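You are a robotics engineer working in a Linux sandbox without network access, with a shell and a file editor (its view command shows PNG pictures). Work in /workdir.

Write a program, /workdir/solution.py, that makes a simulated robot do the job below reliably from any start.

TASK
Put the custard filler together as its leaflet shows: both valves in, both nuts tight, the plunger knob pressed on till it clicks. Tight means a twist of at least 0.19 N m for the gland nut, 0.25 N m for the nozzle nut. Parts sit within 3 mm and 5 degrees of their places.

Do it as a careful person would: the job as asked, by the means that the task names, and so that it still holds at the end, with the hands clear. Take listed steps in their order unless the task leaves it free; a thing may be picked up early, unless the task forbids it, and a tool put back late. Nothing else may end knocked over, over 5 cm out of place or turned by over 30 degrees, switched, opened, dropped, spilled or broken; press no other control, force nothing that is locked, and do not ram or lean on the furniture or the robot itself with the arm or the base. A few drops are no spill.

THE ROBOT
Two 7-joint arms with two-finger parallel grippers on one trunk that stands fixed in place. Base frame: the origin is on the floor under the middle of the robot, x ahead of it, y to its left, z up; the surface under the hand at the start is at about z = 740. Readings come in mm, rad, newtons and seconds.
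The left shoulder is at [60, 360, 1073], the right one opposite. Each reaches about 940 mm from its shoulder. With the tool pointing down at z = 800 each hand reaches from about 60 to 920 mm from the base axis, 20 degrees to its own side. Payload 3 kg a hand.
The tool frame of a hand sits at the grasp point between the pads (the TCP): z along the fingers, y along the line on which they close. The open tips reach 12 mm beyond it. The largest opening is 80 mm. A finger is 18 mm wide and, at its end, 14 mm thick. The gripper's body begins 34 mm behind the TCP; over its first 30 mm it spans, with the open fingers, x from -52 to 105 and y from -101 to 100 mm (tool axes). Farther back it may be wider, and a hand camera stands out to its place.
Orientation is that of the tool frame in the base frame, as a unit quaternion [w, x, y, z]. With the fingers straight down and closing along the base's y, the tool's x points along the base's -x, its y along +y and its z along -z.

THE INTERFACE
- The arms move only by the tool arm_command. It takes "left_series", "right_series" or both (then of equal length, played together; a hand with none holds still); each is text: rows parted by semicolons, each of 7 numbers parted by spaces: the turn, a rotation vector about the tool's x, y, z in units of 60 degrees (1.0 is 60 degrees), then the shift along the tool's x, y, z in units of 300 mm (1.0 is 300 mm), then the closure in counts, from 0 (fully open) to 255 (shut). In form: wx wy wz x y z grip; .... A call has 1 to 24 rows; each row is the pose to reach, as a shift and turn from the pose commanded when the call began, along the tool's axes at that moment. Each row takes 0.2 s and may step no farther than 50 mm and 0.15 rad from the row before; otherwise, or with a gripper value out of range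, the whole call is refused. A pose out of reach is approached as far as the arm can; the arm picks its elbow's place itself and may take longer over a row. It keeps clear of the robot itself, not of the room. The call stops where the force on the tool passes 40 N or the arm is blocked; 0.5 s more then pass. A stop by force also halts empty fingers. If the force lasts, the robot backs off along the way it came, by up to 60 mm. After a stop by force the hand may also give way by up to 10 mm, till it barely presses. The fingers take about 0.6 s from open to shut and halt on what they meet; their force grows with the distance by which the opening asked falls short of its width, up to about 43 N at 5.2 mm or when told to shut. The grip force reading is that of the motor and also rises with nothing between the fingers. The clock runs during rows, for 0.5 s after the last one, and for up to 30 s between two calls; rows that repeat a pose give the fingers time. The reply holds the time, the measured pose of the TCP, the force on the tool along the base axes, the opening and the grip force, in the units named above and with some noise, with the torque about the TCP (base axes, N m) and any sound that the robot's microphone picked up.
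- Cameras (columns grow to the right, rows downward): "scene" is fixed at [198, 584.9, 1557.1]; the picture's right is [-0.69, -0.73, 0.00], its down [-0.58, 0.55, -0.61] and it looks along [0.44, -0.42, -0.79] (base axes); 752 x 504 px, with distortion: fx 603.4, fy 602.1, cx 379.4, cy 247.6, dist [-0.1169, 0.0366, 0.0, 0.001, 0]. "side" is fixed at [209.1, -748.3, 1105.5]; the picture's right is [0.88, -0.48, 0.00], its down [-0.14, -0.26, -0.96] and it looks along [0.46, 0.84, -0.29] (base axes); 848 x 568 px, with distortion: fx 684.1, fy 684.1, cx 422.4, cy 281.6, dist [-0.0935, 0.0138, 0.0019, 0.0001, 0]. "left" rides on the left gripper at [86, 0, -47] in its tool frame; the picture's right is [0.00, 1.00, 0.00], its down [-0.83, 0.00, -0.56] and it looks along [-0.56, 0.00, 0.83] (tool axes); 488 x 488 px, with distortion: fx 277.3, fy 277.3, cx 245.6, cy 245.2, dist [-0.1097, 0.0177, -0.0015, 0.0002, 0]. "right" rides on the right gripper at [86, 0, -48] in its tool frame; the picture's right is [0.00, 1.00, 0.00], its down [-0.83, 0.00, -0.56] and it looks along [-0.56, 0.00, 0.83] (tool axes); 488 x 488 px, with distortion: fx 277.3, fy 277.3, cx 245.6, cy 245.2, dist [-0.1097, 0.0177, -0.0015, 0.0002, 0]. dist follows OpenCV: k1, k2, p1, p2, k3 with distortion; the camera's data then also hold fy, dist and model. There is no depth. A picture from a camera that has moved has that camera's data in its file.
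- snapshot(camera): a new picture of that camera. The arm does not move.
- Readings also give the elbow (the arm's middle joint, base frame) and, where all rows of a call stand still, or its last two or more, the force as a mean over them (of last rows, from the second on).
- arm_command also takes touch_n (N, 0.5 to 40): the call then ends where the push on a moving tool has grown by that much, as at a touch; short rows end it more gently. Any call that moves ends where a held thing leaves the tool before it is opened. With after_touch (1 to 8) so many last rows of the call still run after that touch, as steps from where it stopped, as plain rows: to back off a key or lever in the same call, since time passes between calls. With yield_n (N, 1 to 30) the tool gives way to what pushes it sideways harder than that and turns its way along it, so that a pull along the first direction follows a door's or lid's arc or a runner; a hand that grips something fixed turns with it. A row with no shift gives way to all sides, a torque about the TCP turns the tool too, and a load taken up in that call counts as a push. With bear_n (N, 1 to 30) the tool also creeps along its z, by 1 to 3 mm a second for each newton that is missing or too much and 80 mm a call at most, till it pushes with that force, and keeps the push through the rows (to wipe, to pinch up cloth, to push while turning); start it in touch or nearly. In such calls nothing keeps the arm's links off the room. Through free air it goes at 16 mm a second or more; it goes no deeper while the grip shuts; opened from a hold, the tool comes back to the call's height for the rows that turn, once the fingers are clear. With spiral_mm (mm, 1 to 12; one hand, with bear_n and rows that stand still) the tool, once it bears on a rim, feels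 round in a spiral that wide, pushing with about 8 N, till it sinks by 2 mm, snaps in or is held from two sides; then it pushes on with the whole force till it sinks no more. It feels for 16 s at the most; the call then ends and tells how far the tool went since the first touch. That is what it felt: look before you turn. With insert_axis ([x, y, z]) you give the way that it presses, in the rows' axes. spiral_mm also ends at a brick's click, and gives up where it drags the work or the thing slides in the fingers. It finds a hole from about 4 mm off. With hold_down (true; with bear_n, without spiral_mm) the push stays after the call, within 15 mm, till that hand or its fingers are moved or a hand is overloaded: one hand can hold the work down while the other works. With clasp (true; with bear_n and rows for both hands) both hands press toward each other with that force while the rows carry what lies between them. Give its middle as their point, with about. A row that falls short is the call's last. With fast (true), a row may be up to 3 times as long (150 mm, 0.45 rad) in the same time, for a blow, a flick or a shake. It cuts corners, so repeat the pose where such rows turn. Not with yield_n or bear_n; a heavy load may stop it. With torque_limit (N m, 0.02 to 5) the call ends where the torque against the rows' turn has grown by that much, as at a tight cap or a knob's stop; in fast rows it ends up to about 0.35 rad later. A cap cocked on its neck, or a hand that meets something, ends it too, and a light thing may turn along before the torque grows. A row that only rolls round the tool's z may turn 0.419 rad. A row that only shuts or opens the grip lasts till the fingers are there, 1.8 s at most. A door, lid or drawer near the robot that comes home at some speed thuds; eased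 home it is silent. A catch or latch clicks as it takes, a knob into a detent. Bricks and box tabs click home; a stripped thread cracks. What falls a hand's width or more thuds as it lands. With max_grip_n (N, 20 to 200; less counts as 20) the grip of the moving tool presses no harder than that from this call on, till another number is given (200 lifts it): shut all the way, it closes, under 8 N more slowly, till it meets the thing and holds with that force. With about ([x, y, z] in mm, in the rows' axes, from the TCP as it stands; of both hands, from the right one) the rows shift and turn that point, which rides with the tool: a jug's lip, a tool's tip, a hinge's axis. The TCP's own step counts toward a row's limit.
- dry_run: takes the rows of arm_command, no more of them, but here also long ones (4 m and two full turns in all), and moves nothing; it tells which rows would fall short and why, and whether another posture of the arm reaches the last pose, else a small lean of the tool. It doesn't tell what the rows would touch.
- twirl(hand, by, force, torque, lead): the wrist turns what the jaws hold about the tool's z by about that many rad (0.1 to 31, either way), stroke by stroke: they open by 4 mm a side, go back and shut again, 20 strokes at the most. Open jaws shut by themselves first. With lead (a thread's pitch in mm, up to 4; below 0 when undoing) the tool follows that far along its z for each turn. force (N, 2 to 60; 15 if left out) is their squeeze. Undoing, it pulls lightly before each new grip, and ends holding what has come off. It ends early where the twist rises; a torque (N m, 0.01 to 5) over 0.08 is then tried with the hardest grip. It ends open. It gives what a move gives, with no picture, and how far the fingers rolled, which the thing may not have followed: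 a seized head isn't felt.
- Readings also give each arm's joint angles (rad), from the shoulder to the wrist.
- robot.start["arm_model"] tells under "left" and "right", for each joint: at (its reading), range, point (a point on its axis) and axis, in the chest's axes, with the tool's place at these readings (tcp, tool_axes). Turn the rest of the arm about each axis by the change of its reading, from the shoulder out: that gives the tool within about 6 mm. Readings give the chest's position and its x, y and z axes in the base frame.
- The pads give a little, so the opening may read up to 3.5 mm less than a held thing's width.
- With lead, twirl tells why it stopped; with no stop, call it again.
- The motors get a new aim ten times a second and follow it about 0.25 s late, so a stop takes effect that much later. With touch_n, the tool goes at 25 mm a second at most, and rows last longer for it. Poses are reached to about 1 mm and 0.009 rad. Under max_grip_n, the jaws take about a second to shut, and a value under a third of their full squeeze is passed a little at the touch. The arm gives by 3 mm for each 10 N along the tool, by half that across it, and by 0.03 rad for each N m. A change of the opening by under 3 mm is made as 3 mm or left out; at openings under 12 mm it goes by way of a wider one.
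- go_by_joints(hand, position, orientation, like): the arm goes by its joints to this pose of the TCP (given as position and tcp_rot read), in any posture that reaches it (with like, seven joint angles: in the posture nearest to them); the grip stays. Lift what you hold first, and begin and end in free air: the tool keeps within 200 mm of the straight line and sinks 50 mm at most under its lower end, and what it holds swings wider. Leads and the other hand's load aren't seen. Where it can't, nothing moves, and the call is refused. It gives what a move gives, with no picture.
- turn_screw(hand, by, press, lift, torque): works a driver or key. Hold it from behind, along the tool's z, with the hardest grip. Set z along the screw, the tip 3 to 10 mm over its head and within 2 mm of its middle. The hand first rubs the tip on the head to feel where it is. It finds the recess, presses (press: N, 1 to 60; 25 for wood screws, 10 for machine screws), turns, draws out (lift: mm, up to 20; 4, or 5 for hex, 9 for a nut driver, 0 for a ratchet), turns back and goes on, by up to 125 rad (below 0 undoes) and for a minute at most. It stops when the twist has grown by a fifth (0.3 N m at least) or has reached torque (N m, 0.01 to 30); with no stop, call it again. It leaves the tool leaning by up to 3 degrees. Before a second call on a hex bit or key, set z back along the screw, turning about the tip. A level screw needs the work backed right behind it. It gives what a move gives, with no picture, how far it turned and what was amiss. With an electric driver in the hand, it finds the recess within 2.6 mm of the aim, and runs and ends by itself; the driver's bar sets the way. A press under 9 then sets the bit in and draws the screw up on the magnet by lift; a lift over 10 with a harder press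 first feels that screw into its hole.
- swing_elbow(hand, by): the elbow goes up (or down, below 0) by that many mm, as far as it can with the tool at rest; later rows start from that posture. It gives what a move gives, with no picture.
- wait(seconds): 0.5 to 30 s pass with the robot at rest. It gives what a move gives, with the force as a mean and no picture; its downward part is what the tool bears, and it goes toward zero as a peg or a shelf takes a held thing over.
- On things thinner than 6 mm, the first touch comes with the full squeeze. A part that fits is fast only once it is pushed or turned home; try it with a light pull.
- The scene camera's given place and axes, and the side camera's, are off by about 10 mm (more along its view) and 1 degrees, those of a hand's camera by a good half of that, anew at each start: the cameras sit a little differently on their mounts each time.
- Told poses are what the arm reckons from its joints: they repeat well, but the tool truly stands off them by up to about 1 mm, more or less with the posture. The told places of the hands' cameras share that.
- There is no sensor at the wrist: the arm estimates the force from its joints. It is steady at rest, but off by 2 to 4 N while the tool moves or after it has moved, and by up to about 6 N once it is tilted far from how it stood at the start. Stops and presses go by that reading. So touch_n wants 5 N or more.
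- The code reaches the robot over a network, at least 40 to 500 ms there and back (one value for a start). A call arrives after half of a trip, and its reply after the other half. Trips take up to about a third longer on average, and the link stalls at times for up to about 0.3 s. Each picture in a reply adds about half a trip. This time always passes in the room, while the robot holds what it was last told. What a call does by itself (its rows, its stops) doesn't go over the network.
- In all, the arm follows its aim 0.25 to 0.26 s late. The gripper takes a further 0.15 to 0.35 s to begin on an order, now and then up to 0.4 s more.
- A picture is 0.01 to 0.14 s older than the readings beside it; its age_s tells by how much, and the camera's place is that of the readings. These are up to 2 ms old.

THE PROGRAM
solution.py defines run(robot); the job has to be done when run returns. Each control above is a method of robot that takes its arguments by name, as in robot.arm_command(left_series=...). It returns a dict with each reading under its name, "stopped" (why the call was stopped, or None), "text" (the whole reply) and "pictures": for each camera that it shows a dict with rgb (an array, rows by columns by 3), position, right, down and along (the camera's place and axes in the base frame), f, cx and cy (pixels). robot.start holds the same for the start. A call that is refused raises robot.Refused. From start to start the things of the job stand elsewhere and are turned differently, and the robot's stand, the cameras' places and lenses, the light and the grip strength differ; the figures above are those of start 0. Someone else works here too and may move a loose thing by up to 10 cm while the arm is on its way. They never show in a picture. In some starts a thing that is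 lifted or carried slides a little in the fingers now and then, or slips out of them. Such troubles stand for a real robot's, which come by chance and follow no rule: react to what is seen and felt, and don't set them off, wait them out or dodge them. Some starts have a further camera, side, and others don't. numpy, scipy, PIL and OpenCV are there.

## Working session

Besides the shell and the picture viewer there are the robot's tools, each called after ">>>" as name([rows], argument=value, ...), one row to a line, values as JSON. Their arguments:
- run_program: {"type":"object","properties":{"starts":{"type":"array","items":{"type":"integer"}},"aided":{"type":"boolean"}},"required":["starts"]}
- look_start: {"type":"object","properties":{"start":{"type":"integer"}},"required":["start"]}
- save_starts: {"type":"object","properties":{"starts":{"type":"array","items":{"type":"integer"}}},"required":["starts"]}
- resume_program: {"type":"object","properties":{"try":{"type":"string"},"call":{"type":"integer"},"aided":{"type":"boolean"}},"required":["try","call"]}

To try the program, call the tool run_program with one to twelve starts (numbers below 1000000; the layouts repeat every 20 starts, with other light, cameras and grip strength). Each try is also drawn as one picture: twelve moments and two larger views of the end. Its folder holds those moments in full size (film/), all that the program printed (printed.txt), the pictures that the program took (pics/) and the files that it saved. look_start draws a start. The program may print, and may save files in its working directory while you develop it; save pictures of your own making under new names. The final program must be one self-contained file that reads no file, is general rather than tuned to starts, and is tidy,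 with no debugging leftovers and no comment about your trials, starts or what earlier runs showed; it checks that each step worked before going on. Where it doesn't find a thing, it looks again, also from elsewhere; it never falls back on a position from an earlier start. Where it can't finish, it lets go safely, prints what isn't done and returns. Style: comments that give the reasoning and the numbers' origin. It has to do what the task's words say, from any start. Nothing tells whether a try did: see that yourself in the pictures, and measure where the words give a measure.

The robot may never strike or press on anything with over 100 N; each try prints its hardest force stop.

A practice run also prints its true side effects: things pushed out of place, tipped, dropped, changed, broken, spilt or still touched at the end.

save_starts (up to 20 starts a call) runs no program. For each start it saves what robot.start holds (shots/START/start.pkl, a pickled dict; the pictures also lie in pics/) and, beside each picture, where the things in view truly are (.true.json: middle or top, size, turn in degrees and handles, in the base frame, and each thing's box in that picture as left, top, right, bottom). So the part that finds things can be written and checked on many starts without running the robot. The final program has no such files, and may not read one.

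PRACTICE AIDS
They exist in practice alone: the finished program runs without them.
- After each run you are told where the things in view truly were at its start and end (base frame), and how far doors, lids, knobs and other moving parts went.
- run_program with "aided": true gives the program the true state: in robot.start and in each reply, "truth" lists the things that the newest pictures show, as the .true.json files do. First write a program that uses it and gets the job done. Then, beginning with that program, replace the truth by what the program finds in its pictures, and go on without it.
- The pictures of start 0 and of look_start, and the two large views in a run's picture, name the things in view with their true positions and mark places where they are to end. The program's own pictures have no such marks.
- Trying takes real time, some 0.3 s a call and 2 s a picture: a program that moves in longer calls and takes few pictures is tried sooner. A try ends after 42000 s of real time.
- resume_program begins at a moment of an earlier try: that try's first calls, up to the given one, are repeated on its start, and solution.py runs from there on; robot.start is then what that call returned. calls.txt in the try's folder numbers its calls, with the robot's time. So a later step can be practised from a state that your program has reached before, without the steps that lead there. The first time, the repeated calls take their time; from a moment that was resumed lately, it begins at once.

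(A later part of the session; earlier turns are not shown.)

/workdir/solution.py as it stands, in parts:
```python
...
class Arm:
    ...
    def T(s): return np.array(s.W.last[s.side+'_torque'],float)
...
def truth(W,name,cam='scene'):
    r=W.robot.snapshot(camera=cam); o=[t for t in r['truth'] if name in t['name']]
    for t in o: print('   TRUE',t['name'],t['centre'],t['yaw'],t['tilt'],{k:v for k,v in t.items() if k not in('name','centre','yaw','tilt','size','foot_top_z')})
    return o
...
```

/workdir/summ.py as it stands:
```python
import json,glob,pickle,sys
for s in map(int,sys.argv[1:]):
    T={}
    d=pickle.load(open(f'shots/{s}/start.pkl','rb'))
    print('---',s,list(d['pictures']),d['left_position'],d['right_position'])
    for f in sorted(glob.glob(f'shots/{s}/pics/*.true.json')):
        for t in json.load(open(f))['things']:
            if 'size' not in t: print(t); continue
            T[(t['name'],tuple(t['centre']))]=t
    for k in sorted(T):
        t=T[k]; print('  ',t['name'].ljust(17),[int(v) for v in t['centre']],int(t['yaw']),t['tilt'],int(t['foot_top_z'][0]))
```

View /workdir/start0/pics/000_scene.png

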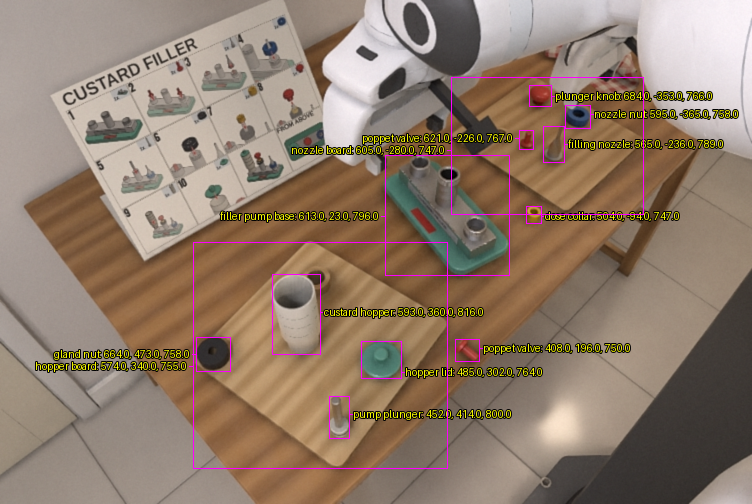

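```bash
cd /workdir; python summ.py $(seq 0 19)
```

```text
--- 0 ['scene', 'right', 'left', 'side'] [530.2, 218.9, 1103.4] [496.8, -141.3, 1009.9]
   custard hopper    [593, 360, 816] 112 0 750
   dose collar       [504, -94, 747] 71 0 740
   filler pump base  [613, 23, 796] 166 0 740
   filling nozzle    [565, -236, 789] -12 0 750
   gland nut         [664, 473, 758] -165 0 750
   hopper board      [574, 340, 755] -80 0 740
   hopper lid        [485, 302, 764] -79 0 750
   nozzle board      [605, -280, 747] -90 0 740
   nozzle nut        [595, -365, 758] -90 0 750
   plunger knob      [684, -353, 766] 86 0 750
   poppet valve      [408, 196, 750] 77 104 729
   poppet valve      [621, -226, 767] -15 0 750
   pump plunger      [452, 414, 800] -7 0 750
--- 1 ['scene', 'right', 'left', 'side'] [581.0, 216.5, 1088.3] [531.0, -273.6, 1067.7]
   custard hopper    [739, 342, 816] -91 0 750
   dose collar       [617, -251, 757] -121 0 750
   filler pump base  [762, 29, 796] -16 0 740
   filling nozzle    [706, -266, 789] -167 0 750
   gland nut         [500, 309, 748] -54 0 740
   hopper board      [673, 314, 755] -91 0 740
   hopper lid        [558, 388, 764] -8 0 750
   nozzle board      [693, -334, 747] -93 0 740
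   nozzle nut        [657, -411, 758] -38 0 750
   plunger knob      [748, -395, 766] -178 0 750
   poppet valve      [737, 432, 767] -152 0 750
   poppet valve      [760, -311, 767] 80 0 750
   pump plunger      [871, 232, 750] 84 95 728
--- 2 ['scene', 'right', 'left', 'side'] [534.8, 168.2, 1071.2] [485.1, -248.4, 1071.0]
   custard hopper    [613, 361, 816] 128 0 750
   dose collar       [397, -382, 753] 89 90 740
   filler leaflet    [870, 173, 873] -84 0 740
   filler pump base  [500, -28, 796] 160 0 740
   filling nozzle    [554, -265, 789] -52 0 750
   gland nut         [666, 179, 748] 118 0 740
   hopper board      [532, 308, 755] -108 0 740
   hopper lid        [459, 443, 764] -174 0 750
   nozzle board      [555, -330, 747] -90 0 740
   nozzle nut        [499, -393, 758] 23 0 750
   plunger knob      [630, -360, 766] -90 0 750
   poppet valve      [495, -260, 767] -90 0 750
   poppet valve      [587, 89, 750] 166 104 731
   pump plunger      [446, 222, 800] 157 0 750
--- 3 ['scene', 'right', 'left', 'side'] [655.2, 115.9, 1061.2] [539.6, -273.8, 1040.9]
   custard hopper    [687, 242, 816] -54 0 750
   dose collar       [536, -244, 747] -37 0 740
   filler pump base  [697, -43, 796] -170 0 740
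   filling nozzle    [725, -413, 789] -129 0 750
   gland nut         [771, 314, 758] 101 0 750
   hopper board      [718, 199, 755] -86 0 740
   hopper lid        [676, 113, 764] 106 0 750
   nozzle board      [705, -431, 747] -86 0 740
   nozzle nut        [710, -496, 758] -149 0 750
   plunger knob      [786, -491, 766] 169 0 750
   poppet valve      [539, -153, 757] 81 0 740
   poppet valve      [667, -389, 767] 152 0 750
   pump plunger      [532, 200, 790] -112 0 740
--- 4 ['scene', 'right', 'left', 'side'] [615.6, 247.1, 1085.4] [551.2, -232.1, 1041.3]
   custard hopper    [629, 371, 816] -69 0 750
   dose collar       [622, -450, 757] -5 0 750
   filler leaflet    [973, 185, 873] -106 0 740
   filler pump base  [604, 16, 796] -94 0 740
   filling nozzle    [618, -256, 789] -48 0 750
   gland nut         [601, 459, 758] -90 0 750
   hopper board      [636, 346, 755] -80 0 740
   hopper lid        [504, 426, 764] 76 0 750
   nozzle board      [579, -313, 747] -98 0 740
   nozzle nut        [565, -324, 758] 20 0 750
   plunger knob      [649, -353, 766] -98 0 750
   poppet valve      [493, 51, 757] 37 0 740
   poppet valve      [537, -254, 767] -155 0 750
   pump plunger      [434, 295, 790] -9 0 740
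--- 5 ['scene', 'right', 'left', 'side'] [527.9, 156.9, 1002.1] [586.2, -285.4, 1040.8]
   custard hopper    [623, 297, 816] -95 0 750
   dose collar       [485, -224, 757] -94 0 750
   filler leaflet    [863, 225, 873] -85 0 740
   filler pump base  [547, -20, 796] 60 0 740
   filling nozzle    [580, -264, 789] -77 0 750
   gland nut         [560, 491, 748] 180 0 740
   hopper board      [575, 322, 755] -96 0 740
   hopper lid        [404, 302, 756] -83 3 739
   nozzle board      [526, -348, 747] -77 0 740
   nozzle nut        [501, -367, 758] 99 0 750
   plunger knob      [610, -399, 766] 117 0 750
   poppet valve      [489, -295, 767] -169 0 750
   poppet valve      [489, 198, 767] -113 0 750
   pump plunger      [713, -98, 790] -7 0 740
--- 6 ['scene', 'right', 'left', 'side'] [565.9, 249.4, 1068.7] [540.2, -140.3, 1057.4]
   custard hopper    [643, 466, 816] -141 0 750
   dose collar       [684, -122, 757] 78 0 750
   filler pump base  [672, 106, 796] 7 0 740
   filling nozzle    [601, -169, 789] 60 0 750
   gland nut         [462, 242, 755] -26 18 740
   hopper board      [581, 391, 755] -86 0 740
   hopper lid        [506, 491, 764] -127 0 750
   nozzle board      [599, -237, 747] -88 0 740
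   nozzle nut        [580, -253, 758] 13 0 750
   plunger knob      [656, -290, 766] -155 0 750
   poppet valve      [537, -169, 767] -88 0 750
   poppet valve      [616, 229, 757] -9 0 740
   pump plunger      [576, 306, 800] -75 0 750
--- 7 ['scene', 'right', 'left', 'side'] [606.9, 39.8, 1091.2] [434.7, -314.2, 1038.9]
   custard hopper    [715, 214, 816] -72 0 750
   dose collar       [573, -280, 753] -79 30 739
   filler pump base  [614, -96, 796] 76 0 740
   filling nozzle    [725, -360, 789] -90 0 750
   gland nut         [786, -18, 748] -175 0 740
   hopper board      [682, 221, 755] -82 0 740
   hopper lid        [560, 177, 764] 36 0 750
   nozzle board      [655, -430, 747] -90 0 740
   nozzle nut        [662, -497, 758] 75 0 750
   plunger knob      [730, -460, 766] -90 0 750
   poppet valve      [618, -391, 767] -84 0 750
   poppet valve      [808, 313, 767] -177 0 750
   pump plunger      [475, 54, 790] 164 0 740
--- 8 ['scene', 'right', 'left', 'side'] [606.5, 138.1, 1046.4] [437.9, -274.8, 1049.8]
   custard hopper    [704, 339, 816] 87 0 750
   dose collar       [569, -325, 757] 38 0 750
   filler pump base  [684, -23, 796] 148 0 740
   filling nozzle    [710, -283, 789] 176 0 750
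   gland nut         [544, 212, 758] -79 0 750
   hopper board      [655, 277, 755] -86 0 740
   hopper lid        [625, 142, 764] 98 0 750
   nozzle board      [674, -326, 747] -83 0 740
   nozzle nut        [674, -411, 758] -83 0 750
   plunger knob      [638, -350, 766] -178 0 750
   poppet valve      [483, 10, 757] -35 0 740
   poppet valve      [606, -263, 767] -83 0 750
   pump plunger      [587, 460, 790] 104 0 740
--- 9 ['scene', 'right', 'left', 'side'] [640.1, 280.3, 1031.4] [636.4, -208.9, 1069.2]
   custard hopper    [736, 455, 816] -69 0 750
   dose collar       [606, -214, 757] 9 0 750
   filler pump base  [763, 87, 796] -16 0 740
   filling nozzle    [769, -173, 789] -95 0 750
   gland nut         [558, 98, 748] -155 0 740
   hopper board      [691, 379, 755] -78 0 740
   hopper lid        [590, 474, 764] -132 0 750
   nozzle board      [692, -237, 747] -95 0 740
   nozzle nut        [662, -292, 758] -171 0 750
   plunger knob      [742, -239, 766] -20 0 750
   poppet valve      [659, -191, 767] 90 0 750
   poppet valve      [820, 243, 757] -41 0 740
   pump plunger      [755, 179, 761] 5 80 734
--- 10 ['scene', 'right', 'left', 'side'] [530.9, 263.3, 1073.0] [515.5, -138.4, 1034.4]
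   custard hopper    [722, 467, 816] 155 0 750
   dose collar       [832, -95, 757] 22 0 750
   filler pump base  [756, 61, 796] 11 0 740
   filling nozzle    [775, -160, 789] -90 0 750
   gland nut         [865, 313, 754] -110 14 738
   hopper board      [705, 390, 755] -90 0 740
   hopper lid        [663, 252, 764] 167 0 750
   nozzle board      [705, -230, 747] -90 0 740
   nozzle nut        [695, -315, 758] -90 0 750
   plunger knob      [691, -255, 766] -89 0 750
   poppet valve      [545, 279, 757] 81 0 740
   poppet valve      [692, -182, 767] -95 0 750
   pump plunger      [818, 187, 790] 84 0 740
--- 11 ['scene', 'right', 'left', 'side'] [671.5, 150.3, 1039.0] [450.3, -329.3, 1082.0]
   custard hopper    [682, 189, 816] -117 0 750
   dose collar       [481, -435, 747] 25 0 740
   filler leaflet    [963, 94, 873] -98 0 740
   filler pump base  [640, -125, 796] -83 0 740
   filling nozzle    [725, -360, 789] -90 0 750
   gland nut         [478, 167, 754] 138 14 738
   hopper board      [640, 219, 755] -94 0 740
   hopper lid        [636, 100, 764] -39 0 750
   nozzle board      [655, -430, 747] -90 0 740
   nozzle nut        [643, -478, 758] 141 0 750
   plunger knob      [729, -433, 766] 29 0 750
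   poppet valve      [536, 43, 750] 154 104 729
   poppet valve      [626, -388, 767] 1 0 750
   pump plunger      [730, 312, 800] 68 0 750
--- 12 ['scene', 'right', 'left', 'side'] [632.4, 185.8, 1099.1] [472.4, -278.4, 1008.9]
   custard hopper    [732, 310, 816] 69 0 750
   dose collar       [577, -177, 747] -90 0 740
   filler pump base  [793, -19, 796] -96 0 740
   filling nozzle    [697, -303, 789] -90 0 750
   gland nut         [589, 270, 758] -113 0 750
   hopper board      [724, 288, 755] -79 0 740
   hopper lid        [601, 133, 762] -1 22 736
   nozzle board      [755, -330, 747] -90 0 740
   nozzle nut        [724, -418, 758] 57 0 750
   plunger knob      [821, -340, 766] -100 0 750
   poppet valve      [695, -260, 767] -90 0 750
   poppet valve      [885, 181, 767] 97 0 750
   pump plunger      [627, 489, 749] 4 97 725
--- 13 ['scene', 'right', 'left', 'side'] [556.4, 273.6, 997.5] [585.8, -314.4, 1037.4]
{'name': 'checked napkin', 'centre': [775.0, -594.0, 758.0], 'corners': [[616.0, -570.0, 753.0], [871.0, -652.0, 741.0], [871.0, -538.0, 762.0], [645.0, -485.0, 741.0]], 'top_z': 796.0, 'own_corners': [[812.0, -561.0, 741.0], [871.0, -652.0, 741.0], [787.0, -691.0, 741.0], [645.0, -485.0, 741.0]], 'lies_open': 0.28}
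{'name': 'checked napkin', 'centre': [775.0, -594.0, 758.0], 'corners': [[616.0, -570.0, 753.0], [871.0, -652.0, 741.0], [871.0, -538.0, 762.0], [645.0, -485.0, 741.0]], 'top_z': 796.0, 'own_corners': [[812.0, -561.0, 741.0], [871.0, -652.0, 741.0], [787.0, -691.0, 741.0], [645.0, -485.0, 741.0]], 'lies_open': 0.28, 'box': [5, 172, 128, 323]}
{'name': 'checked napkin', 'centre': [775.0, -594.0, 758.0], 'corners': [[616.0, -570.0, 753.0], [871.0, -652.0, 741.0], [871.0, -538.0, 762.0], [645.0, -485.0, 741.0]], 'top_z': 796.0, 'own_corners': [[812.0, -561.0, 741.0], [871.0, -652.0, 741.0], [787.0, -691.0, 741.0], [645.0, -485.0, 741.0]], 'lies_open': 0.28, 'box': [295, 99, 383, 138]}
{'name': 'checked napkin', 'centre': [775.0, -594.0, 758.0], 'corners': [[616.0, -570.0, 753.0], [871.0, -652.0, 741.0], [871.0, -538.0, 762.0], [645.0, -485.0, 741.0]], 'top_z': 796.0, 'own_corners': [[812.0, -561.0, 741.0], [871.0, -652.0, 741.0], [787.0, -691.0, 741.0], [645.0, -485.0, 741.0]], 'lies_open': 0.28, 'box': [760, 450, 855, 574]}
   custard hopper    [718, 367, 816] -19 0 750
   dose collar       [818, -142, 747] 171 0 740
   filler pump base  [714, 52, 796] -94 0 740
   filling nozzle    [630, -268, 789] -3 0 750
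   gland nut         [503, 154, 748] 134 0 740
   hopper board      [672, 359, 755] -84 0 740
   hopper lid        [576, 477, 764] -13 0 750
   nozzle board      [655, -280, 747] -90 0 740
   nozzle nut        [645, -365, 758] -90 0 750
   plunger knob      [730, -310, 766] -90 0 750
   poppet valve      [480, 341, 757] 145 0 740
   poppet valve      [655, -215, 767] 127 0 750
   pump plunger      [517, 29, 790] 177 0 740
--- 14 ['scene', 'right', 'left', 'side'] [592.3, 354.6, 1015.0] [595.9, -200.4, 1026.8]
   custard hopper    [737, 457, 816] -32 0 750
   dose collar       [647, -27, 747] -143 0 740
   filler pump base  [749, 79, 796] 96 0 740
   filling nozzle    [825, -160, 789] -90 0 750
   gland nut         [830, 410, 758] -131 0 750
   hopper board      [735, 438, 755] -86 0 740
   hopper lid        [781, 588, 763] -23 26 732
   nozzle board      [755, -230, 747] -90 0 740
   nozzle nut        [745, -315, 758] -90 0 750
   plunger knob      [830, -260, 766] -90 0 750
   poppet valve      [717, -204, 767] 78 0 750
   poppet valve      [913, 538, 750] 68 104 729
   pump plunger      [587, 206, 790] -129 0 740
--- 15 ['scene', 'right', 'left', 'side'] [492.7, 177.3, 1047.8] [569.9, -316.3, 1049.2]
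   custard hopper    [699, 308, 816] -93 0 750
   dose collar       [701, -169, 752] -2 90 737
   filler pump base  [660, 25, 796] -18 0 740
   filling nozzle    [725, -260, 789] -90 0 750
   gland nut         [483, 325, 755] -63 17 737
   hopper board      [633, 281, 755] -93 0 740
   hopper lid        [670, 413, 764] -40 0 750
   nozzle board      [655, -330, 747] -90 0 740
   nozzle nut        [635, -324, 758] 90 0 750
   plunger knob      [693, -398, 766] -122 0 750
   poppet valve      [688, -316, 767] -8 0 750
   poppet valve      [750, 150, 767] 175 0 750
   pump plunger      [751, -126, 790] -88 0 740
--- 16 ['scene', 'right', 'left', 'side'] [535.6, 152.8, 1079.5] [515.3, -827.9, 1007.8]
   custard hopper    [780, 320, 816] -98 0 750
   dose collar       [583, -250, 747] -177 0 740
   filler pump base  [695, -6, 796] 165 0 740
   filling nozzle    [795, -299, 789] -158 0 750
   gland nut         [769, 431, 758] 95 0 750
   hopper board      [712, 300, 755] -98 0 740
   hopper lid        [664, 430, 764] 118 0 750
   nozzle nut        [745, -415, 758] -90 0 750
   plunger knob      [814, -384, 766] -142 0 750
   poppet valve      [674, 217, 767] -54 0 750
   poppet valve      [721, -320, 767] 75 0 750
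   pump plunger      [563, 100, 750] -166 95 730
--- 17 ['scene', 'right', 'left', 'side'] [597.6, 233.1, 1060.6] [558.1, -240.9, 1072.7]
   custard hopper    [661, 324, 816] -88 0 750
   dose collar       [752, -207, 757] -26 0 750
   filler leaflet    [960, 170, 873] -104 0 740
   filler pump base  [658, -22, 796] -91 0 740
   filling nozzle    [590, -329, 789] 63 0 750
   gland nut         [491, 340, 758] -167 0 750
   hopper board      [597, 291, 755] -88 0 740
   hopper lid        [474, 211, 764] 156 0 750
   nozzle board      [655, -330, 747] -90 0 740
   nozzle nut        [645, -415, 758] -90 0 750
   plunger knob      [707, -329, 766] 60 0 750
   poppet valve      [550, -29, 757] 64 0 740
   poppet valve      [624, -267, 767] 37 0 750
   pump plunger      [557, 187, 800] -131 0 750
--- 18 ['scene', 'right', 'left', 'side'] [608.7, 186.0, 1042.7] [516.9, -302.2, 1030.4]
   custard hopper    [720, 203, 816] 31 0 750
   dose collar       [588, -244, 747] -174 0 740
   filler pump base  [769, -79, 796] -101 0 740
   filling nozzle    [794, -328, 789] 126 0 750
   gland nut         [565, 119, 755] 1 17 740
   hopper board      [720, 217, 755] -92 0 740
   hopper lid        [562, 231, 760] -61 16 735
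   nozzle board      [755, -380, 747] -90 0 740
   nozzle nut        [717, -474, 758] -66 0 750
   plunger knob      [766, -402, 766] -102 0 750
   poppet valve      [693, 112, 767] 84 0 750
   poppet valve      [726, -344, 767] 158 0 750
   pump plunger      [640, 29, 790] -81 0 740
--- 19 ['scene', 'right', 'left', 'side'] [595.9, 166.6, 1068.8] [475.7, -324.7, 1077.4]
   custard hopper    [593, 289, 816] 61 0 750
   dose collar       [436, -406, 757] 67 0 750
   filler leaflet    [883, 208, 873] -86 0 740
   filler pump base  [575, -20, 796] -90 0 740
   filling nozzle    [518, -265, 789] -125 0 750
   gland nut         [485, 186, 758] -121 0 750
   hopper board      [564, 302, 755] -107 0 740
   hopper lid        [458, 56, 754] 53 0 740
   nozzle board      [551, -332, 747] -92 0 740
   nozzle nut        [526, -415, 758] -171 0 750
   plunger knob      [603, -410, 766] 91 0 750
   poppet valve      [573, -303, 767] 142 0 750
   poppet valve      [603, 163, 767] -24 0 750
   pump plunger      [671, 221, 800] -79 0 750
```

```bash
cd /workdir; cat dev/shapes.py | head -30; python - <<'E'
import pickle,numpy as np,cv2,json
d=pickle.load(open('shots/0/start.pkl','rb'))
print(json.dumps(d['arm_model']))
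log=pickle.load(open('runs/003_start2/close.pkl','rb'))
log=log[0] if isinstance(log,tuple) else log
ims=[log[i][6]['rgb'][:,:,::-1] for i in (0,4,6,8,14,28)]
cv2.imwrite('pics/a.png',np.vstack([np.hstack(ims[:3]),np.hstack(ims[3:])]))
E
```

```text
from sor0 import *
log,T=pickle.load(open('/workdir/runs/003_start2/close.pkl','rb'))
V=[View(l[6]) for l in log]
M={'left':np.r_[np.radians([.1,-.065,.107]),4.99,1.49,-.8],'right':np.r_[np.radians([.75,0.1,-.53]),1,-3,0]}
def rect(i,c,half=40,z0=-10,z1=110,k=6):
    """resample view i on the upright plane through c that faces the camera"""
    v=V[i]; m=M[log[i][2]]; cam=v.pose(m)[1]; f=unit(np.r_[(c-cam)[:2],0]); u=np.cross(f,[0,0,1.])
    a,z=np.meshgrid(np.arange(-half,half,1/k),np.arange(z1,z0,-1/k))
    X=c+a.reshape(-1,1)*u+z.reshape(-1,1)*np.array([0,0,1.])
    im=cv2.remap(v.rgb,v.project(X,m).reshape(*a.shape,2).astype(np.float32),None,cv2.INTER_CUBIC)[:,:,::-1].copy()
    return im
if __name__=='__main__':
    def tri(obs):
        A=np.zeros((3,3));b=np.zeros(3)
        for i,uv in obs:
            c,d=V[i].rays([uv],M[log[i][2]]); d=unit(d[0]); P=np.eye(3)-np.outer(d,d); A+=P; b+=P@c
        return np.linalg.solve(A,b)
    def px(i,x,y): # from the contact sheet c0.png
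        x-=480*(i%4); y-=480*(i//4); return i,(487-(124+(x+.5)/2-.5),487-(124+(y+.5)/2-.5))
    for name,obs in dict(inlet=[(0,252,265),(1,727,262),(2,1204,259),(3,1690,269)],barrel=[(4,264,643),(5,736,642),(6,1219,636),(7,1702,709)],outlet=[(8,247,1209),(9,735,1209),(10,1220,1213),(11,1700,1200)]).items():
        print(name,tri([px(*o) for o in obs]))
{"left": {"at": [0.1761, -0.19408, 0.10926, 2.20243, 0.02356, 1.13202, 0.27367], "range": [[-2.86234, 2.86234], [-1.72788, 1.72788], [-2.86234, 2.86234], [0.10472, 3.03687], [-2.86234, 2.86234], [-0.57596, 3.12414], [-3.64774, 2.07694]], "point": [[60.0, 360.0, 0.0], [60.0, 360.0, 0.0], [0.0, 370.7, 310.1], [77.7, 347.7, 325.9], [445.6, 242.5, 237.5], [445.6, 242.5, 237.5], [530.3, 218.7, 130.5]], "axis": [[0.0, 0.0, -1.0], [0.1753, 0.9845, 0.0], [0.1898, -0.0338, -0.9812], [0.2795, 0.9599, 0.021], [-0.8717, 0.2445, 0.4247], [0.27, 0.9629, -0.0003], [-0.0001, 0.0004, 1.0]], "slides": [false, false, false, false, false, false, false], "tcp": [530.3, 218.7, 30.5], "tool_axes": [[-1.0, -0.0004, -0.0001], [-0.0004, 1.0, -0.0004], [0.0001, -0.0004, -1.0]]}, "right": {"at": [0.37176, -0.09931, 0.09128, 2.3534, 0.01187, 0.88802, 0.45291], "range": [[-2.86234, 2.86234], [-1.72788, 1.72788], [-2.86234, 2.86234], [0.10472, 3.03687], [-2.86234, 2.86234], [-0.57596, 3.12414], [-3.64774, 2.07694]], "point": [[60.0, -360.0, 0.0], [60.0, -360.0, 0.0], [30.8, -371.4, 314.4], [104.3, -334.7, 322.6], [418.0, -180.0, 144.0], [418.0, -180.0, 144.0], [497.0, -141.3, 36.9]], "axis": [[0.0, 0.0, 1.0], [-0.3632, 0.9317, 0.0], [-0.0923, -0.036, 0.9951], [-0.4463, 0.8949, -0.009], [0.6963, 0.3409, -0.6316], [-0.4396, 0.8982, 0.0002], [-0.0008, -0.0002, -1.0]], "slides": [false, false, false, false, false, false, false], "tcp": [496.9, -141.4, -63.1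], "tool_axes": [[-1.0, -0.0022, 0.0008], [-0.0022, 1.0, -0.0002], [-0.0008, -0.0002, -1.0]]}}
```

View /workdir/pics/a.png

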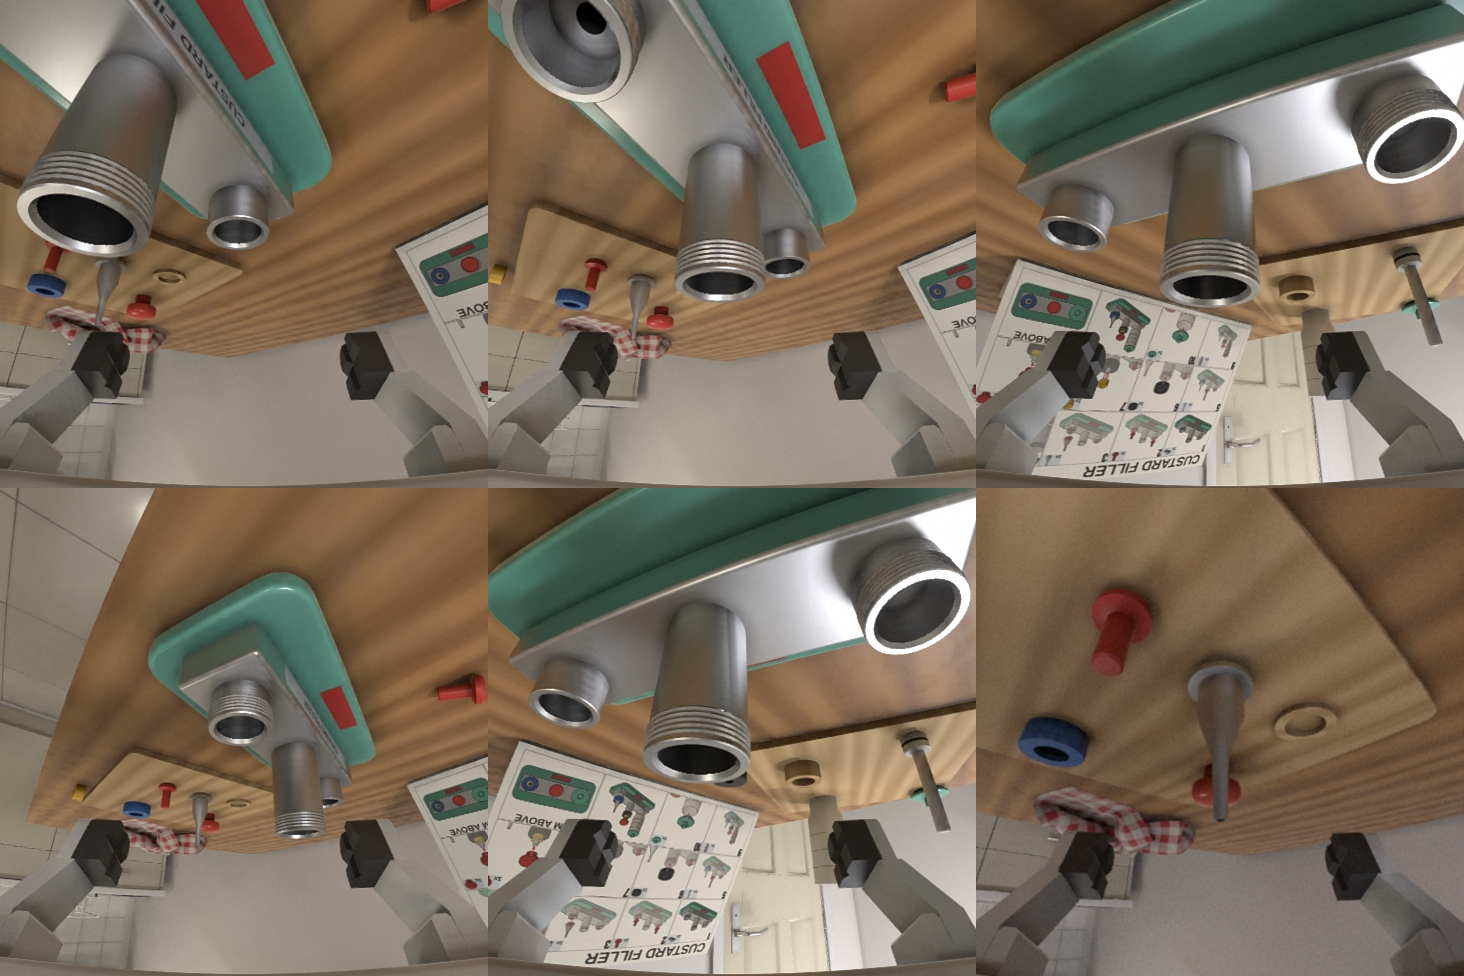

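```bash
mkdir -p /workdir/src && cd /workdir && cat > src/10_geometry.py <<'E'
import itertools
import math

import cv2
import numpy as np
from scipy.spatial.transform import Rotation

# Lengths are in mm, forces in N and angles in rad. A pose is a 4 x 4 matrix.
DEG = math.pi / 180
UP = np.array([0.0, 0.0, 1.0])
TABLE = 740.0
FINGERS_DOWN = np.diag([-1.0, 1.0, -1.0])


def unit(v):
    v = np.asarray(v, float)
    return v / np.maximum(np.linalg.norm(v, axis=-1, keepdims=True), 1e-12)


def turn(rotvec):
    return Rotation.from_rotvec(np.asarray(rotvec, float)).as_matrix()


def rotvec(matrix):
    return Rotation.from_matrix(matrix).as_rotvec()


def pose(place=(0, 0, 0), axes=np.eye(3)):
    out = np.eye(4)
    out[:3, :3], out[:3, 3] = axes, place
    return out


def inverse(frame):
    return pose(-frame[:3, 3] @ frame[:3, :3], frame[:3, :3].T)


def carry(frame, points):
    """Points given in a frame, as seen from outside it."""
    return np.asarray(points, float) @ frame[:3, :3].T + frame[:3, 3]


def within(frame, points):
    """Points given outside a frame, as seen from inside it."""
    return (np.asarray(points, float) - frame[:3, 3]) @ frame[:3, :3]


def shifted(frame, by):
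    return pose(by) @ frame


def spun(frame, centre, angle):
    """The frame turned about the vertical through centre."""
    return pose(centre, turn(UP * angle)) @ pose(-np.asarray(centre)) @ frame


def tool_axes(heading, pitch=0.0, roll=0.0):
    """Heading is the way the hand's camera looks; pitch > 0 swings the fingers that way."""
    return Rotation.from_euler("ZYX", [heading, -pitch, roll]).as_matrix() @ FINGERS_DOWN


def tool_angles(frame):
    return Rotation.from_matrix(frame[:3, :3] @ FINGERS_DOWN).as_euler("ZYX") * [1, -1, 1]


def wrap(angle):
    return (angle + math.pi) % (2 * math.pi) - math.pi
E
cat > dev/arm0.py <<'E'


class Kinematics:
    def __init__(self, model, chest):
        self.zero = np.array(model["at"])
        self.limits = np.array(model["range"])
        self.points = carry(chest, model["point"])
        self.axes = unit(model["axis"]) @ chest[:3, :3].T
        self.tool = chest @ pose(model["tcp"], np.array(model["tool_axes"]).T)

    def forward(self, joints):
        n = len(joints)
        axes, place = np.tile(np.eye(3), (n, 1, 1)), np.zeros((n, 3))
        points, hinges = [], []
        for point, axis, angle in zip(self.points, self.axes, (joints - self.zero).T):
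            points.append(place + axes @ point)
            hinges.append(axes @ axis)
            axes = axes @ turn(angle[:, None] * axis)
            place = points[-1] - axes @ point
        return place + axes @ self.tool[:3, 3], axes @ self.tool[:3, :3], np.stack(points, 1), np.stack(hinges, 1)


class Arm:
    def __init__(self, rig, side):
        self.rig, self.side, self.grip = rig, side, 0
        self.sign = 1 if side == 'left' else -1
        s = rig.robot.start
        self.kin = Kinematics(s['arm_model'][side], pose(s['chest position'], np.array(s['chest axes']).T))
        self.shoulder = self.kin.points[0]

    def read(self, name):
        return np.array(self.rig.reply[f"{self.side}_{name}"], float)

    @property
    def pose(self):
        return pose(self.read('position'), Rotation.from_quat(np.roll(self.read('tcp_rot'), -1)).as_matrix())

    def play(self, steps, **options):
        rows = (np.r_[rotvec(s[:3, :3]) / (60 * DEG), s[:3, 3] / 300] for s in steps)
        text = "; ".join(" ".join(f"{v:.5f}" for v in row) + f" {self.grip}" for row in rows)
        self.rig.reply = self.rig.robot.arm_command(**{self.side + "_series": text}, **options)
        return self.rig.reply['stopped']

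    def angles(self, frame):
        a = tool_angles(frame)
        d = frame[:3, 3] - self.shoulder
        mid = math.atan2(d[1], d[0]) - self.sign * 45 * DEG
        a[0] = mid + wrap(a[0] - mid)
        return a

    def line(self, a, b, step=45, astep=0.13):
        ea, eb = self.angles(a), self.angles(b)
        n = max(1, math.ceil(max(np.linalg.norm(b[:3, 3] - a[:3, 3]) / step, np.linalg.norm(eb - ea) / astep)))
        return [pose(a[:3, 3] + t * (b[:3, 3] - a[:3, 3]), tool_axes(*(ea + t * (eb - ea)))) for t in np.arange(1, n + 1) / n]

    def go(self, goal, **options):
        path = self.line(self.pose, goal)
        while path:
            back = inverse(self.pose)
            stop = self.play([back @ f for f in path[:22]] + [back @ path[:22][-1]] * (2 if len(path) <= 22 else 0), **options)
            if stop: return stop
            path = self.line(self.pose, goal) if len(path) > 22 else []


class Rig:
    def __init__(self, robot):
        self.robot, self.reply = robot, robot.start
        self.arms = [Arm(self, s) for s in ('left', 'right')]

CAMP = np.array([86., 0, -47.]); CAMA = unit([-0.563, 0, 0.826])
def cam_at(c, heading, pitch):
    R = tool_axes(heading * DEG, pitch * DEG); return pose(np.asarray(c, float) - R @ CAMP, R)
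def cam_on(at, dist, heading, pitch):
    R = tool_axes(heading * DEG, pitch * DEG); return pose(np.asarray(at, float) - R @ CAMA * dist - R @ CAMP, R)
E
cat > dev/e20.py <<'E'
import pickle
np.set_printoptions(suppress=True,precision=2,linewidth=200)
def run(robot):
    rig=Rig(robot); log=[]; truth={}
    def note(r):
        for t in r.get('truth',[]):
            truth[(t['name'],tuple(t['centre']))]=t
    note(robot.start)
    def shot(A,tag,goal):
        st=A.go(goal); r=robot.snapshot(camera=A.side); note(r); rig.reply=r
        print(A.side,tag,goal[:3,3],'err',A.pose[:3,3]-goal[:3,3],round(np.linalg.norm(rotvec(A.pose[:3,:3].T@goal[:3,:3])),3),A.read('joint angles'),st)
        p=dict(r['pictures'][A.side]); p['rgb']=cv2.imencode('.png',p['rgb'])[1]
        log.append(dict(tag=tag,side=A.side,pose=A.pose,q=A.read('joint angles'),width=float(A.read('width')),pic=p))
    L,R=rig.arms
    R.go(cam_at([450,-420,1130],30,-10))
    for A in (L,R):
        s=A.sign
        for x,y,h,p in ((560,500,-90,-25),(720,400,-150,-25),(600,280,-90,-25),(690,90,-130,-25),(480,100,-40,-20),(480,330,0,-10)):
            shot(A,'survey',cam_at([x,y*s,1100],h*s,p))
        b=[t for k,t in truth.items() if 'base' in k[0]][0]; c=np.array(b['centre'],float)
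        d=c-A.shoulder; az=math.degrees(math.atan2(d[1],d[0]))
        for h,p,dist in ((30,0,240),(-50,-10,230),(-160,-25,230)):
            shot(A,'base',cam_on(c,dist,az+h*s,p))
        A.go(cam_at([450,420*s,1130],-30*s,-10))
    pickle.dump(dict(log=log,truth=list(truth.values()),model=robot.start['arm_model']),open('survey.pkl','wb'))
E
cat src/10_geometry.py dev/arm0.py dev/e20.py > solution.py
```

```text
(no output)
```

>>> run_program(starts=[1], aided=true)

```text
start 1: the program crashed; ended at 6 s after 3 calls; force stops 0; side effects: none; picture: runs/015_start1/film.png
truly, at the start (base frame, mm): filler pump base middle [762.0, 29.0, 796.0], turned -16.0 degrees; poppet valve middle [737.0, 432.0, 767.0], turned -152.0 degrees; poppet valve middle [760.0, -311.0, 767.0], turned 80.0 degrees; pump plunger middle [871.0, 232.0, 750.0], turned 84.0 degrees; dose collar middle [617.0, -251.0, 757.0], turned -121.0 degrees; filling nozzle middle [706.0, -266.0, 789.0], turned -167.0 degrees; custard hopper middle [739.0, 342.0, 816.0], turned -91.0 degrees; hopper lid middle [558.0, 388.0, 764.0], turned -8.0 degrees; gland nut middle [500.0, 309.0, 748.0], turned -54.0 degrees; plunger knob middle [748.0, -395.0, 766.0], turned -178.0 degrees; nozzle nut middle [657.0, -411.0, 758.0], turned -38.0 degrees; nozzle board middle [693.0, -334.0, 747.0], turned -93.0 degrees; hopper board middle [673.0, 314.0, 755.0], turned -91.0 degrees
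truly, at the end (base frame, mm): filler pump base middle [762.0, 29.0, 796.0], turned -16.0 degrees; poppet valve middle [737.0, 432.0, 767.0], turned -152.0 degrees; poppet valve middle [760.0, -311.0, 767.0], turned 80.0 degrees; pump plunger middle [871.0, 232.0, 750.0], turned 84.0 degrees; dose collar middle [617.0, -251.0, 757.0], turned -121.0 degrees; filling nozzle middle [706.0, -266.0, 789.0], turned -167.0 degrees; custard hopper middle [739.0, 342.0, 816.0], turned -91.0 degrees; hopper lid middle [558.0, 388.0, 764.0], turned -8.0 degrees; gland nut middle [500.0, 309.0, 748.0], turned -54.0 degrees; plunger knob middle [748.0, -395.0, 766.0], turned -178.0 degrees; nozzle nut middle [657.0, -411.0, 758.0], turned -38.0 degrees; hopper board middle [673.0, 314.0, 755.0], turned -91.0 degrees; nozzle board middle [693.0, -334.0, 747.0], turned -93.0 degrees
Traceback (most recent call last):
  File "solution.py", line 160, in run
    shot(A,'survey',cam_at([x,y*s,1100],h*s,p))
    ~~~~^^^^^^^^^^^^^^^^^^^^^^^^^^^^^^^^^^^^^^^
  File "solution.py", line 152, in shot
    print(A.side,tag,goal[:3,3],'err',A.pose[:3,3]-goal[:3,3],round(np.linalg.norm(rotvec(A.pose[:3,:3].T@goal[:3,:3])),3),A.read('joint angles'),st)
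                                      ^^^^^^
  File "solution.py", line 103, in pose
    return pose(self.read('position'), Rotation.from_quat(np.roll(self.read('tcp_rot'), -1)).as_matrix())
                ~~~~~~~~~^^^^^^^^^^^^
  File "solution.py", line 99, in read
    return np.array(self.rig.reply[f"{self.side}_{name}"], float)
                    ~~~~~~~~~~~~~~^^^^^^^^^^^^^^^^^^^^^^^
KeyError: 'left_position'
```

```bash
cd /workdir; sed -i 's/note(r); rig.reply=r$/note(r)/' dev/e20.py; cat src/10_geometry.py dev/arm0.py dev/e20.py > solution.py
```

```text
(no output)
```

>>> run_program(starts=[1], aided=true)

```text
start 1: the program ran to its end; ended at 67 s after 39 calls; force stops 0; side effects: none; picture: runs/016_start1/film.png
truly, at the start (base frame, mm): filler pump base middle [762.0, 29.0, 796.0], turned -16.0 degrees; poppet valve middle [737.0, 432.0, 767.0], turned -152.0 degrees; poppet valve middle [760.0, -311.0, 767.0], turned 80.0 degrees; pump plunger middle [871.0, 232.0, 750.0], turned 84.0 degrees; dose collar middle [617.0, -251.0, 757.0], turned -121.0 degrees; filling nozzle middle [706.0, -266.0, 789.0], turned -167.0 degrees; custard hopper middle [739.0, 342.0, 816.0], turned -91.0 degrees; hopper lid middle [558.0, 388.0, 764.0], turned -8.0 degrees; gland nut middle [500.0, 309.0, 748.0], turned -54.0 degrees; plunger knob middle [748.0, -395.0, 766.0], turned -178.0 degrees; nozzle nut middle [657.0, -411.0, 758.0], turned -38.0 degrees; nozzle board middle [693.0, -334.0, 747.0], turned -93.0 degrees; hopper board middle [673.0, 314.0, 755.0], turned -91.0 degrees
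truly, at the end (base frame, mm): filler pump base middle [762.0, 29.0, 796.0], turned -16.0 degrees; poppet valve middle [737.0, 432.0, 767.0], turned -152.0 degrees; poppet valve middle [760.0, -311.0, 767.0], turned 80.0 degrees; pump plunger middle [871.0, 232.0, 750.0], turned 84.0 degrees; dose collar middle [617.0, -251.0, 757.0], turned -121.0 degrees; filling nozzle middle [706.0, -266.0, 789.0], turned -167.0 degrees; custard hopper middle [739.0, 342.0, 816.0], turned -91.0 degrees; hopper lid middle [558.0, 388.0, 764.0], turned -8.0 degrees; gland nut middle [500.0, 309.0, 748.0], turned -54.0 degrees; plunger knob middle [748.0, -395.0, 766.0], turned -178.0 degrees; nozzle nut middle [657.0, -411.0, 758.0], turned -38.0 degrees; hopper board middle [673.0, 314.0, 755.0], turned -91.0 degrees; nozzle board middle [693.0, -334.0, 747.0], turned -93.0 degrees
left survey [ 560.    441.92 1021.06] err [-0.3  -0.62 -0.56] 0.005 [ 0.01 -0.06 -0.05  2.3  -0.54  0.96 -1.28] None
left survey [ 669.7   370.96 1021.06] err [ 0.8  -0.16  0.14] 0.004 [ 0.01  0.1  -0.01  2.19 -0.46  0.5  -2.25] None
left survey [ 600.    221.92 1021.06] err [-0.4   0.58  0.14] 0.005 [ 0.27  0.17  0.11  1.98 -0.46  1.2  -0.98] None
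left survey [ 652.67   45.51 1021.06] err [-0.17 -0.81 -0.66] 0.008 [ 0.39  0.41  0.24  1.68 -0.6   1.1  -1.38] None
left survey [ 529.59   58.39 1026.42] err [-0.29 -0.49  0.08] 0.009 [ 0.45  0.28  0.15  1.77 -0.07  1.44 -0.07] None
left survey [ 556.53  330.   1038.78] err [0.87 0.9  0.72] 0.005 [ 0.15 -0.02 -0.1   2.14  0.01  1.19  0.05] None
left base [713.    24.92 947.31] err [-0.3  -1.02 -0.81] 0.006 [ 0.44  0.71  0.04  1.35 -0.03  1.09  0.57] None
left base [757.4   46.44 944.44] err [-0.    0.46 -0.04] 0.007 [ 0.37  0.99  0.19  0.85 -0.29  1.44 -0.77] None
left base [741.09  30.92 944.05] err [-0.39 -0.02  0.55] 0.007 [ 0.1   0.66  0.42  1.63 -0.73  0.57 -2.29] None
right survey [ 560.   -441.92 1021.06] err [ 0.3  -0.38  0.54] 0.004 [ 0.04 -0.06 -0.08  2.3  -0.55  0.96 -1.28] None
right survey [ 669.7  -370.96 1021.06] err [-0.4  -0.04 -0.16] 0.004 [ 0.04  0.1  -0.04  2.2  -0.44  0.5  -2.27] None
right survey [ 600.   -221.92 1021.06] err [-0.1   0.02 -0.26] 0.008 [ 0.3   0.17  0.07  1.98 -0.45  1.2  -0.99] None
right survey [ 652.67  -45.51 1021.06] err [ 0.73 -0.19  0.64] 0.006 [ 0.41  0.4   0.2   1.69 -0.59  1.09 -1.38] None
right survey [ 529.59  -58.39 1026.42] err [ 0.41 -0.01  1.28] 0.002 [ 0.48  0.28  0.12  1.76 -0.07  1.45 -0.08] None
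right survey [ 556.53 -330.   1038.78] err [-0.73 -0.1  -1.08] 0.007 [ 0.18 -0.02 -0.13  2.15  0.01  1.19  0.05] None
right base [712.84  29.85 947.31] err [-0.64  0.35 -1.61] 0.007 [ 0.54  0.82 -0.    1.15 -0.    1.17  0.56] None
right base [758.56  11.29 944.44] err [-16.16   4.61   1.16] 0.449 [ 0.5   1.14  0.04  0.56 -0.09  1.54 -0.4 ] None
right base [741.26  25.71 944.05] err [ 0.74 -0.01  0.05] 0.004 [ 0.42  0.7   0.13  1.51 -0.43  0.56 -2.47] None
```

```bash
cd /workdir; cat runs/016_start1/printed.txt; cat > dev/sheet.py <<'E'
import sys,pickle,cv2,numpy as np
d=pickle.load(open(sys.argv[1]+'/survey.pkl','rb'))
idx=[int(a) for a in sys.argv[2:]] or range(len(d['log']))
ims=[cv2.imdecode(d['log'][i]['pic']['rgb'],1)[::-1,::-1,::-1] for i in idx]
k=6 if len(ims)>12 else 3
if k==6: ims=[cv2.resize(i,(320,320),interpolation=cv2.INTER_AREA) for i in ims]
while len(ims)%k: ims.append(ims[0]*0)
cv2.imwrite('/workdir/pics/a.png',np.vstack([np.hstack(ims[i:i+k]) for i in range(0,len(ims),k)]))
E
python dev/sheet.py runs/016_start1
```

```text
left survey [ 560.    441.92 1021.06] err [-0.3  -0.62 -0.56] 0.005 [ 0.01 -0.06 -0.05  2.3  -0.54  0.96 -1.28] None
left survey [ 669.7   370.96 1021.06] err [ 0.8  -0.16  0.14] 0.004 [ 0.01  0.1  -0.01  2.19 -0.46  0.5  -2.25] None
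left survey [ 600.    221.92 1021.06] err [-0.4   0.58  0.14] 0.005 [ 0.27  0.17  0.11  1.98 -0.46  1.2  -0.98] None
left survey [ 652.67   45.51 1021.06] err [-0.17 -0.81 -0.66] 0.008 [ 0.39  0.41  0.24  1.68 -0.6   1.1  -1.38] None
left survey [ 529.59   58.39 1026.42] err [-0.29 -0.49  0.08] 0.009 [ 0.45  0.28  0.15  1.77 -0.07  1.44 -0.07] None
left survey [ 556.53  330.   1038.78] err [0.87 0.9  0.72] 0.005 [ 0.15 -0.02 -0.1   2.14  0.01  1.19  0.05] None
left base [713.    24.92 947.31] err [-0.3  -1.02 -0.81] 0.006 [ 0.44  0.71  0.04  1.35 -0.03  1.09  0.57] None
left base [757.4   46.44 944.44] err [-0.    0.46 -0.04] 0.007 [ 0.37  0.99  0.19  0.85 -0.29  1.44 -0.77] None
left base [741.09  30.92 944.05] err [-0.39 -0.02  0.55] 0.007 [ 0.1   0.66  0.42  1.63 -0.73  0.57 -2.29] None
right survey [ 560.   -441.92 1021.06] err [ 0.3  -0.38  0.54] 0.004 [ 0.04 -0.06 -0.08  2.3  -0.55  0.96 -1.28] None
right survey [ 669.7  -370.96 1021.06] err [-0.4  -0.04 -0.16] 0.004 [ 0.04  0.1  -0.04  2.2  -0.44  0.5  -2.27] None
right survey [ 600.   -221.92 1021.06] err [-0.1   0.02 -0.26] 0.008 [ 0.3   0.17  0.07  1.98 -0.45  1.2  -0.99] None
right survey [ 652.67  -45.51 1021.06] err [ 0.73 -0.19  0.64] 0.006 [ 0.41  0.4   0.2   1.69 -0.59  1.09 -1.38] None
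right survey [ 529.59  -58.39 1026.42] err [ 0.41 -0.01  1.28] 0.002 [ 0.48  0.28  0.12  1.76 -0.07  1.45 -0.08] None
right survey [ 556.53 -330.   1038.78] err [-0.73 -0.1  -1.08] 0.007 [ 0.18 -0.02 -0.13  2.15  0.01  1.19  0.05] None
right base [712.84  29.85 947.31] err [-0.64  0.35 -1.61] 0.007 [ 0.54  0.82 -0.    1.15 -0.    1.17  0.56] None
right base [758.56  11.29 944.44] err [-16.16   4.61   1.16] 0.449 [ 0.5   1.14  0.04  0.56 -0.09  1.54 -0.4 ] None
right base [741.26  25.71 944.05] err [ 0.74 -0.01  0.05] 0.004 [ 0.42  0.7   0.13  1.51 -0.43  0.56 -2.47] None
```

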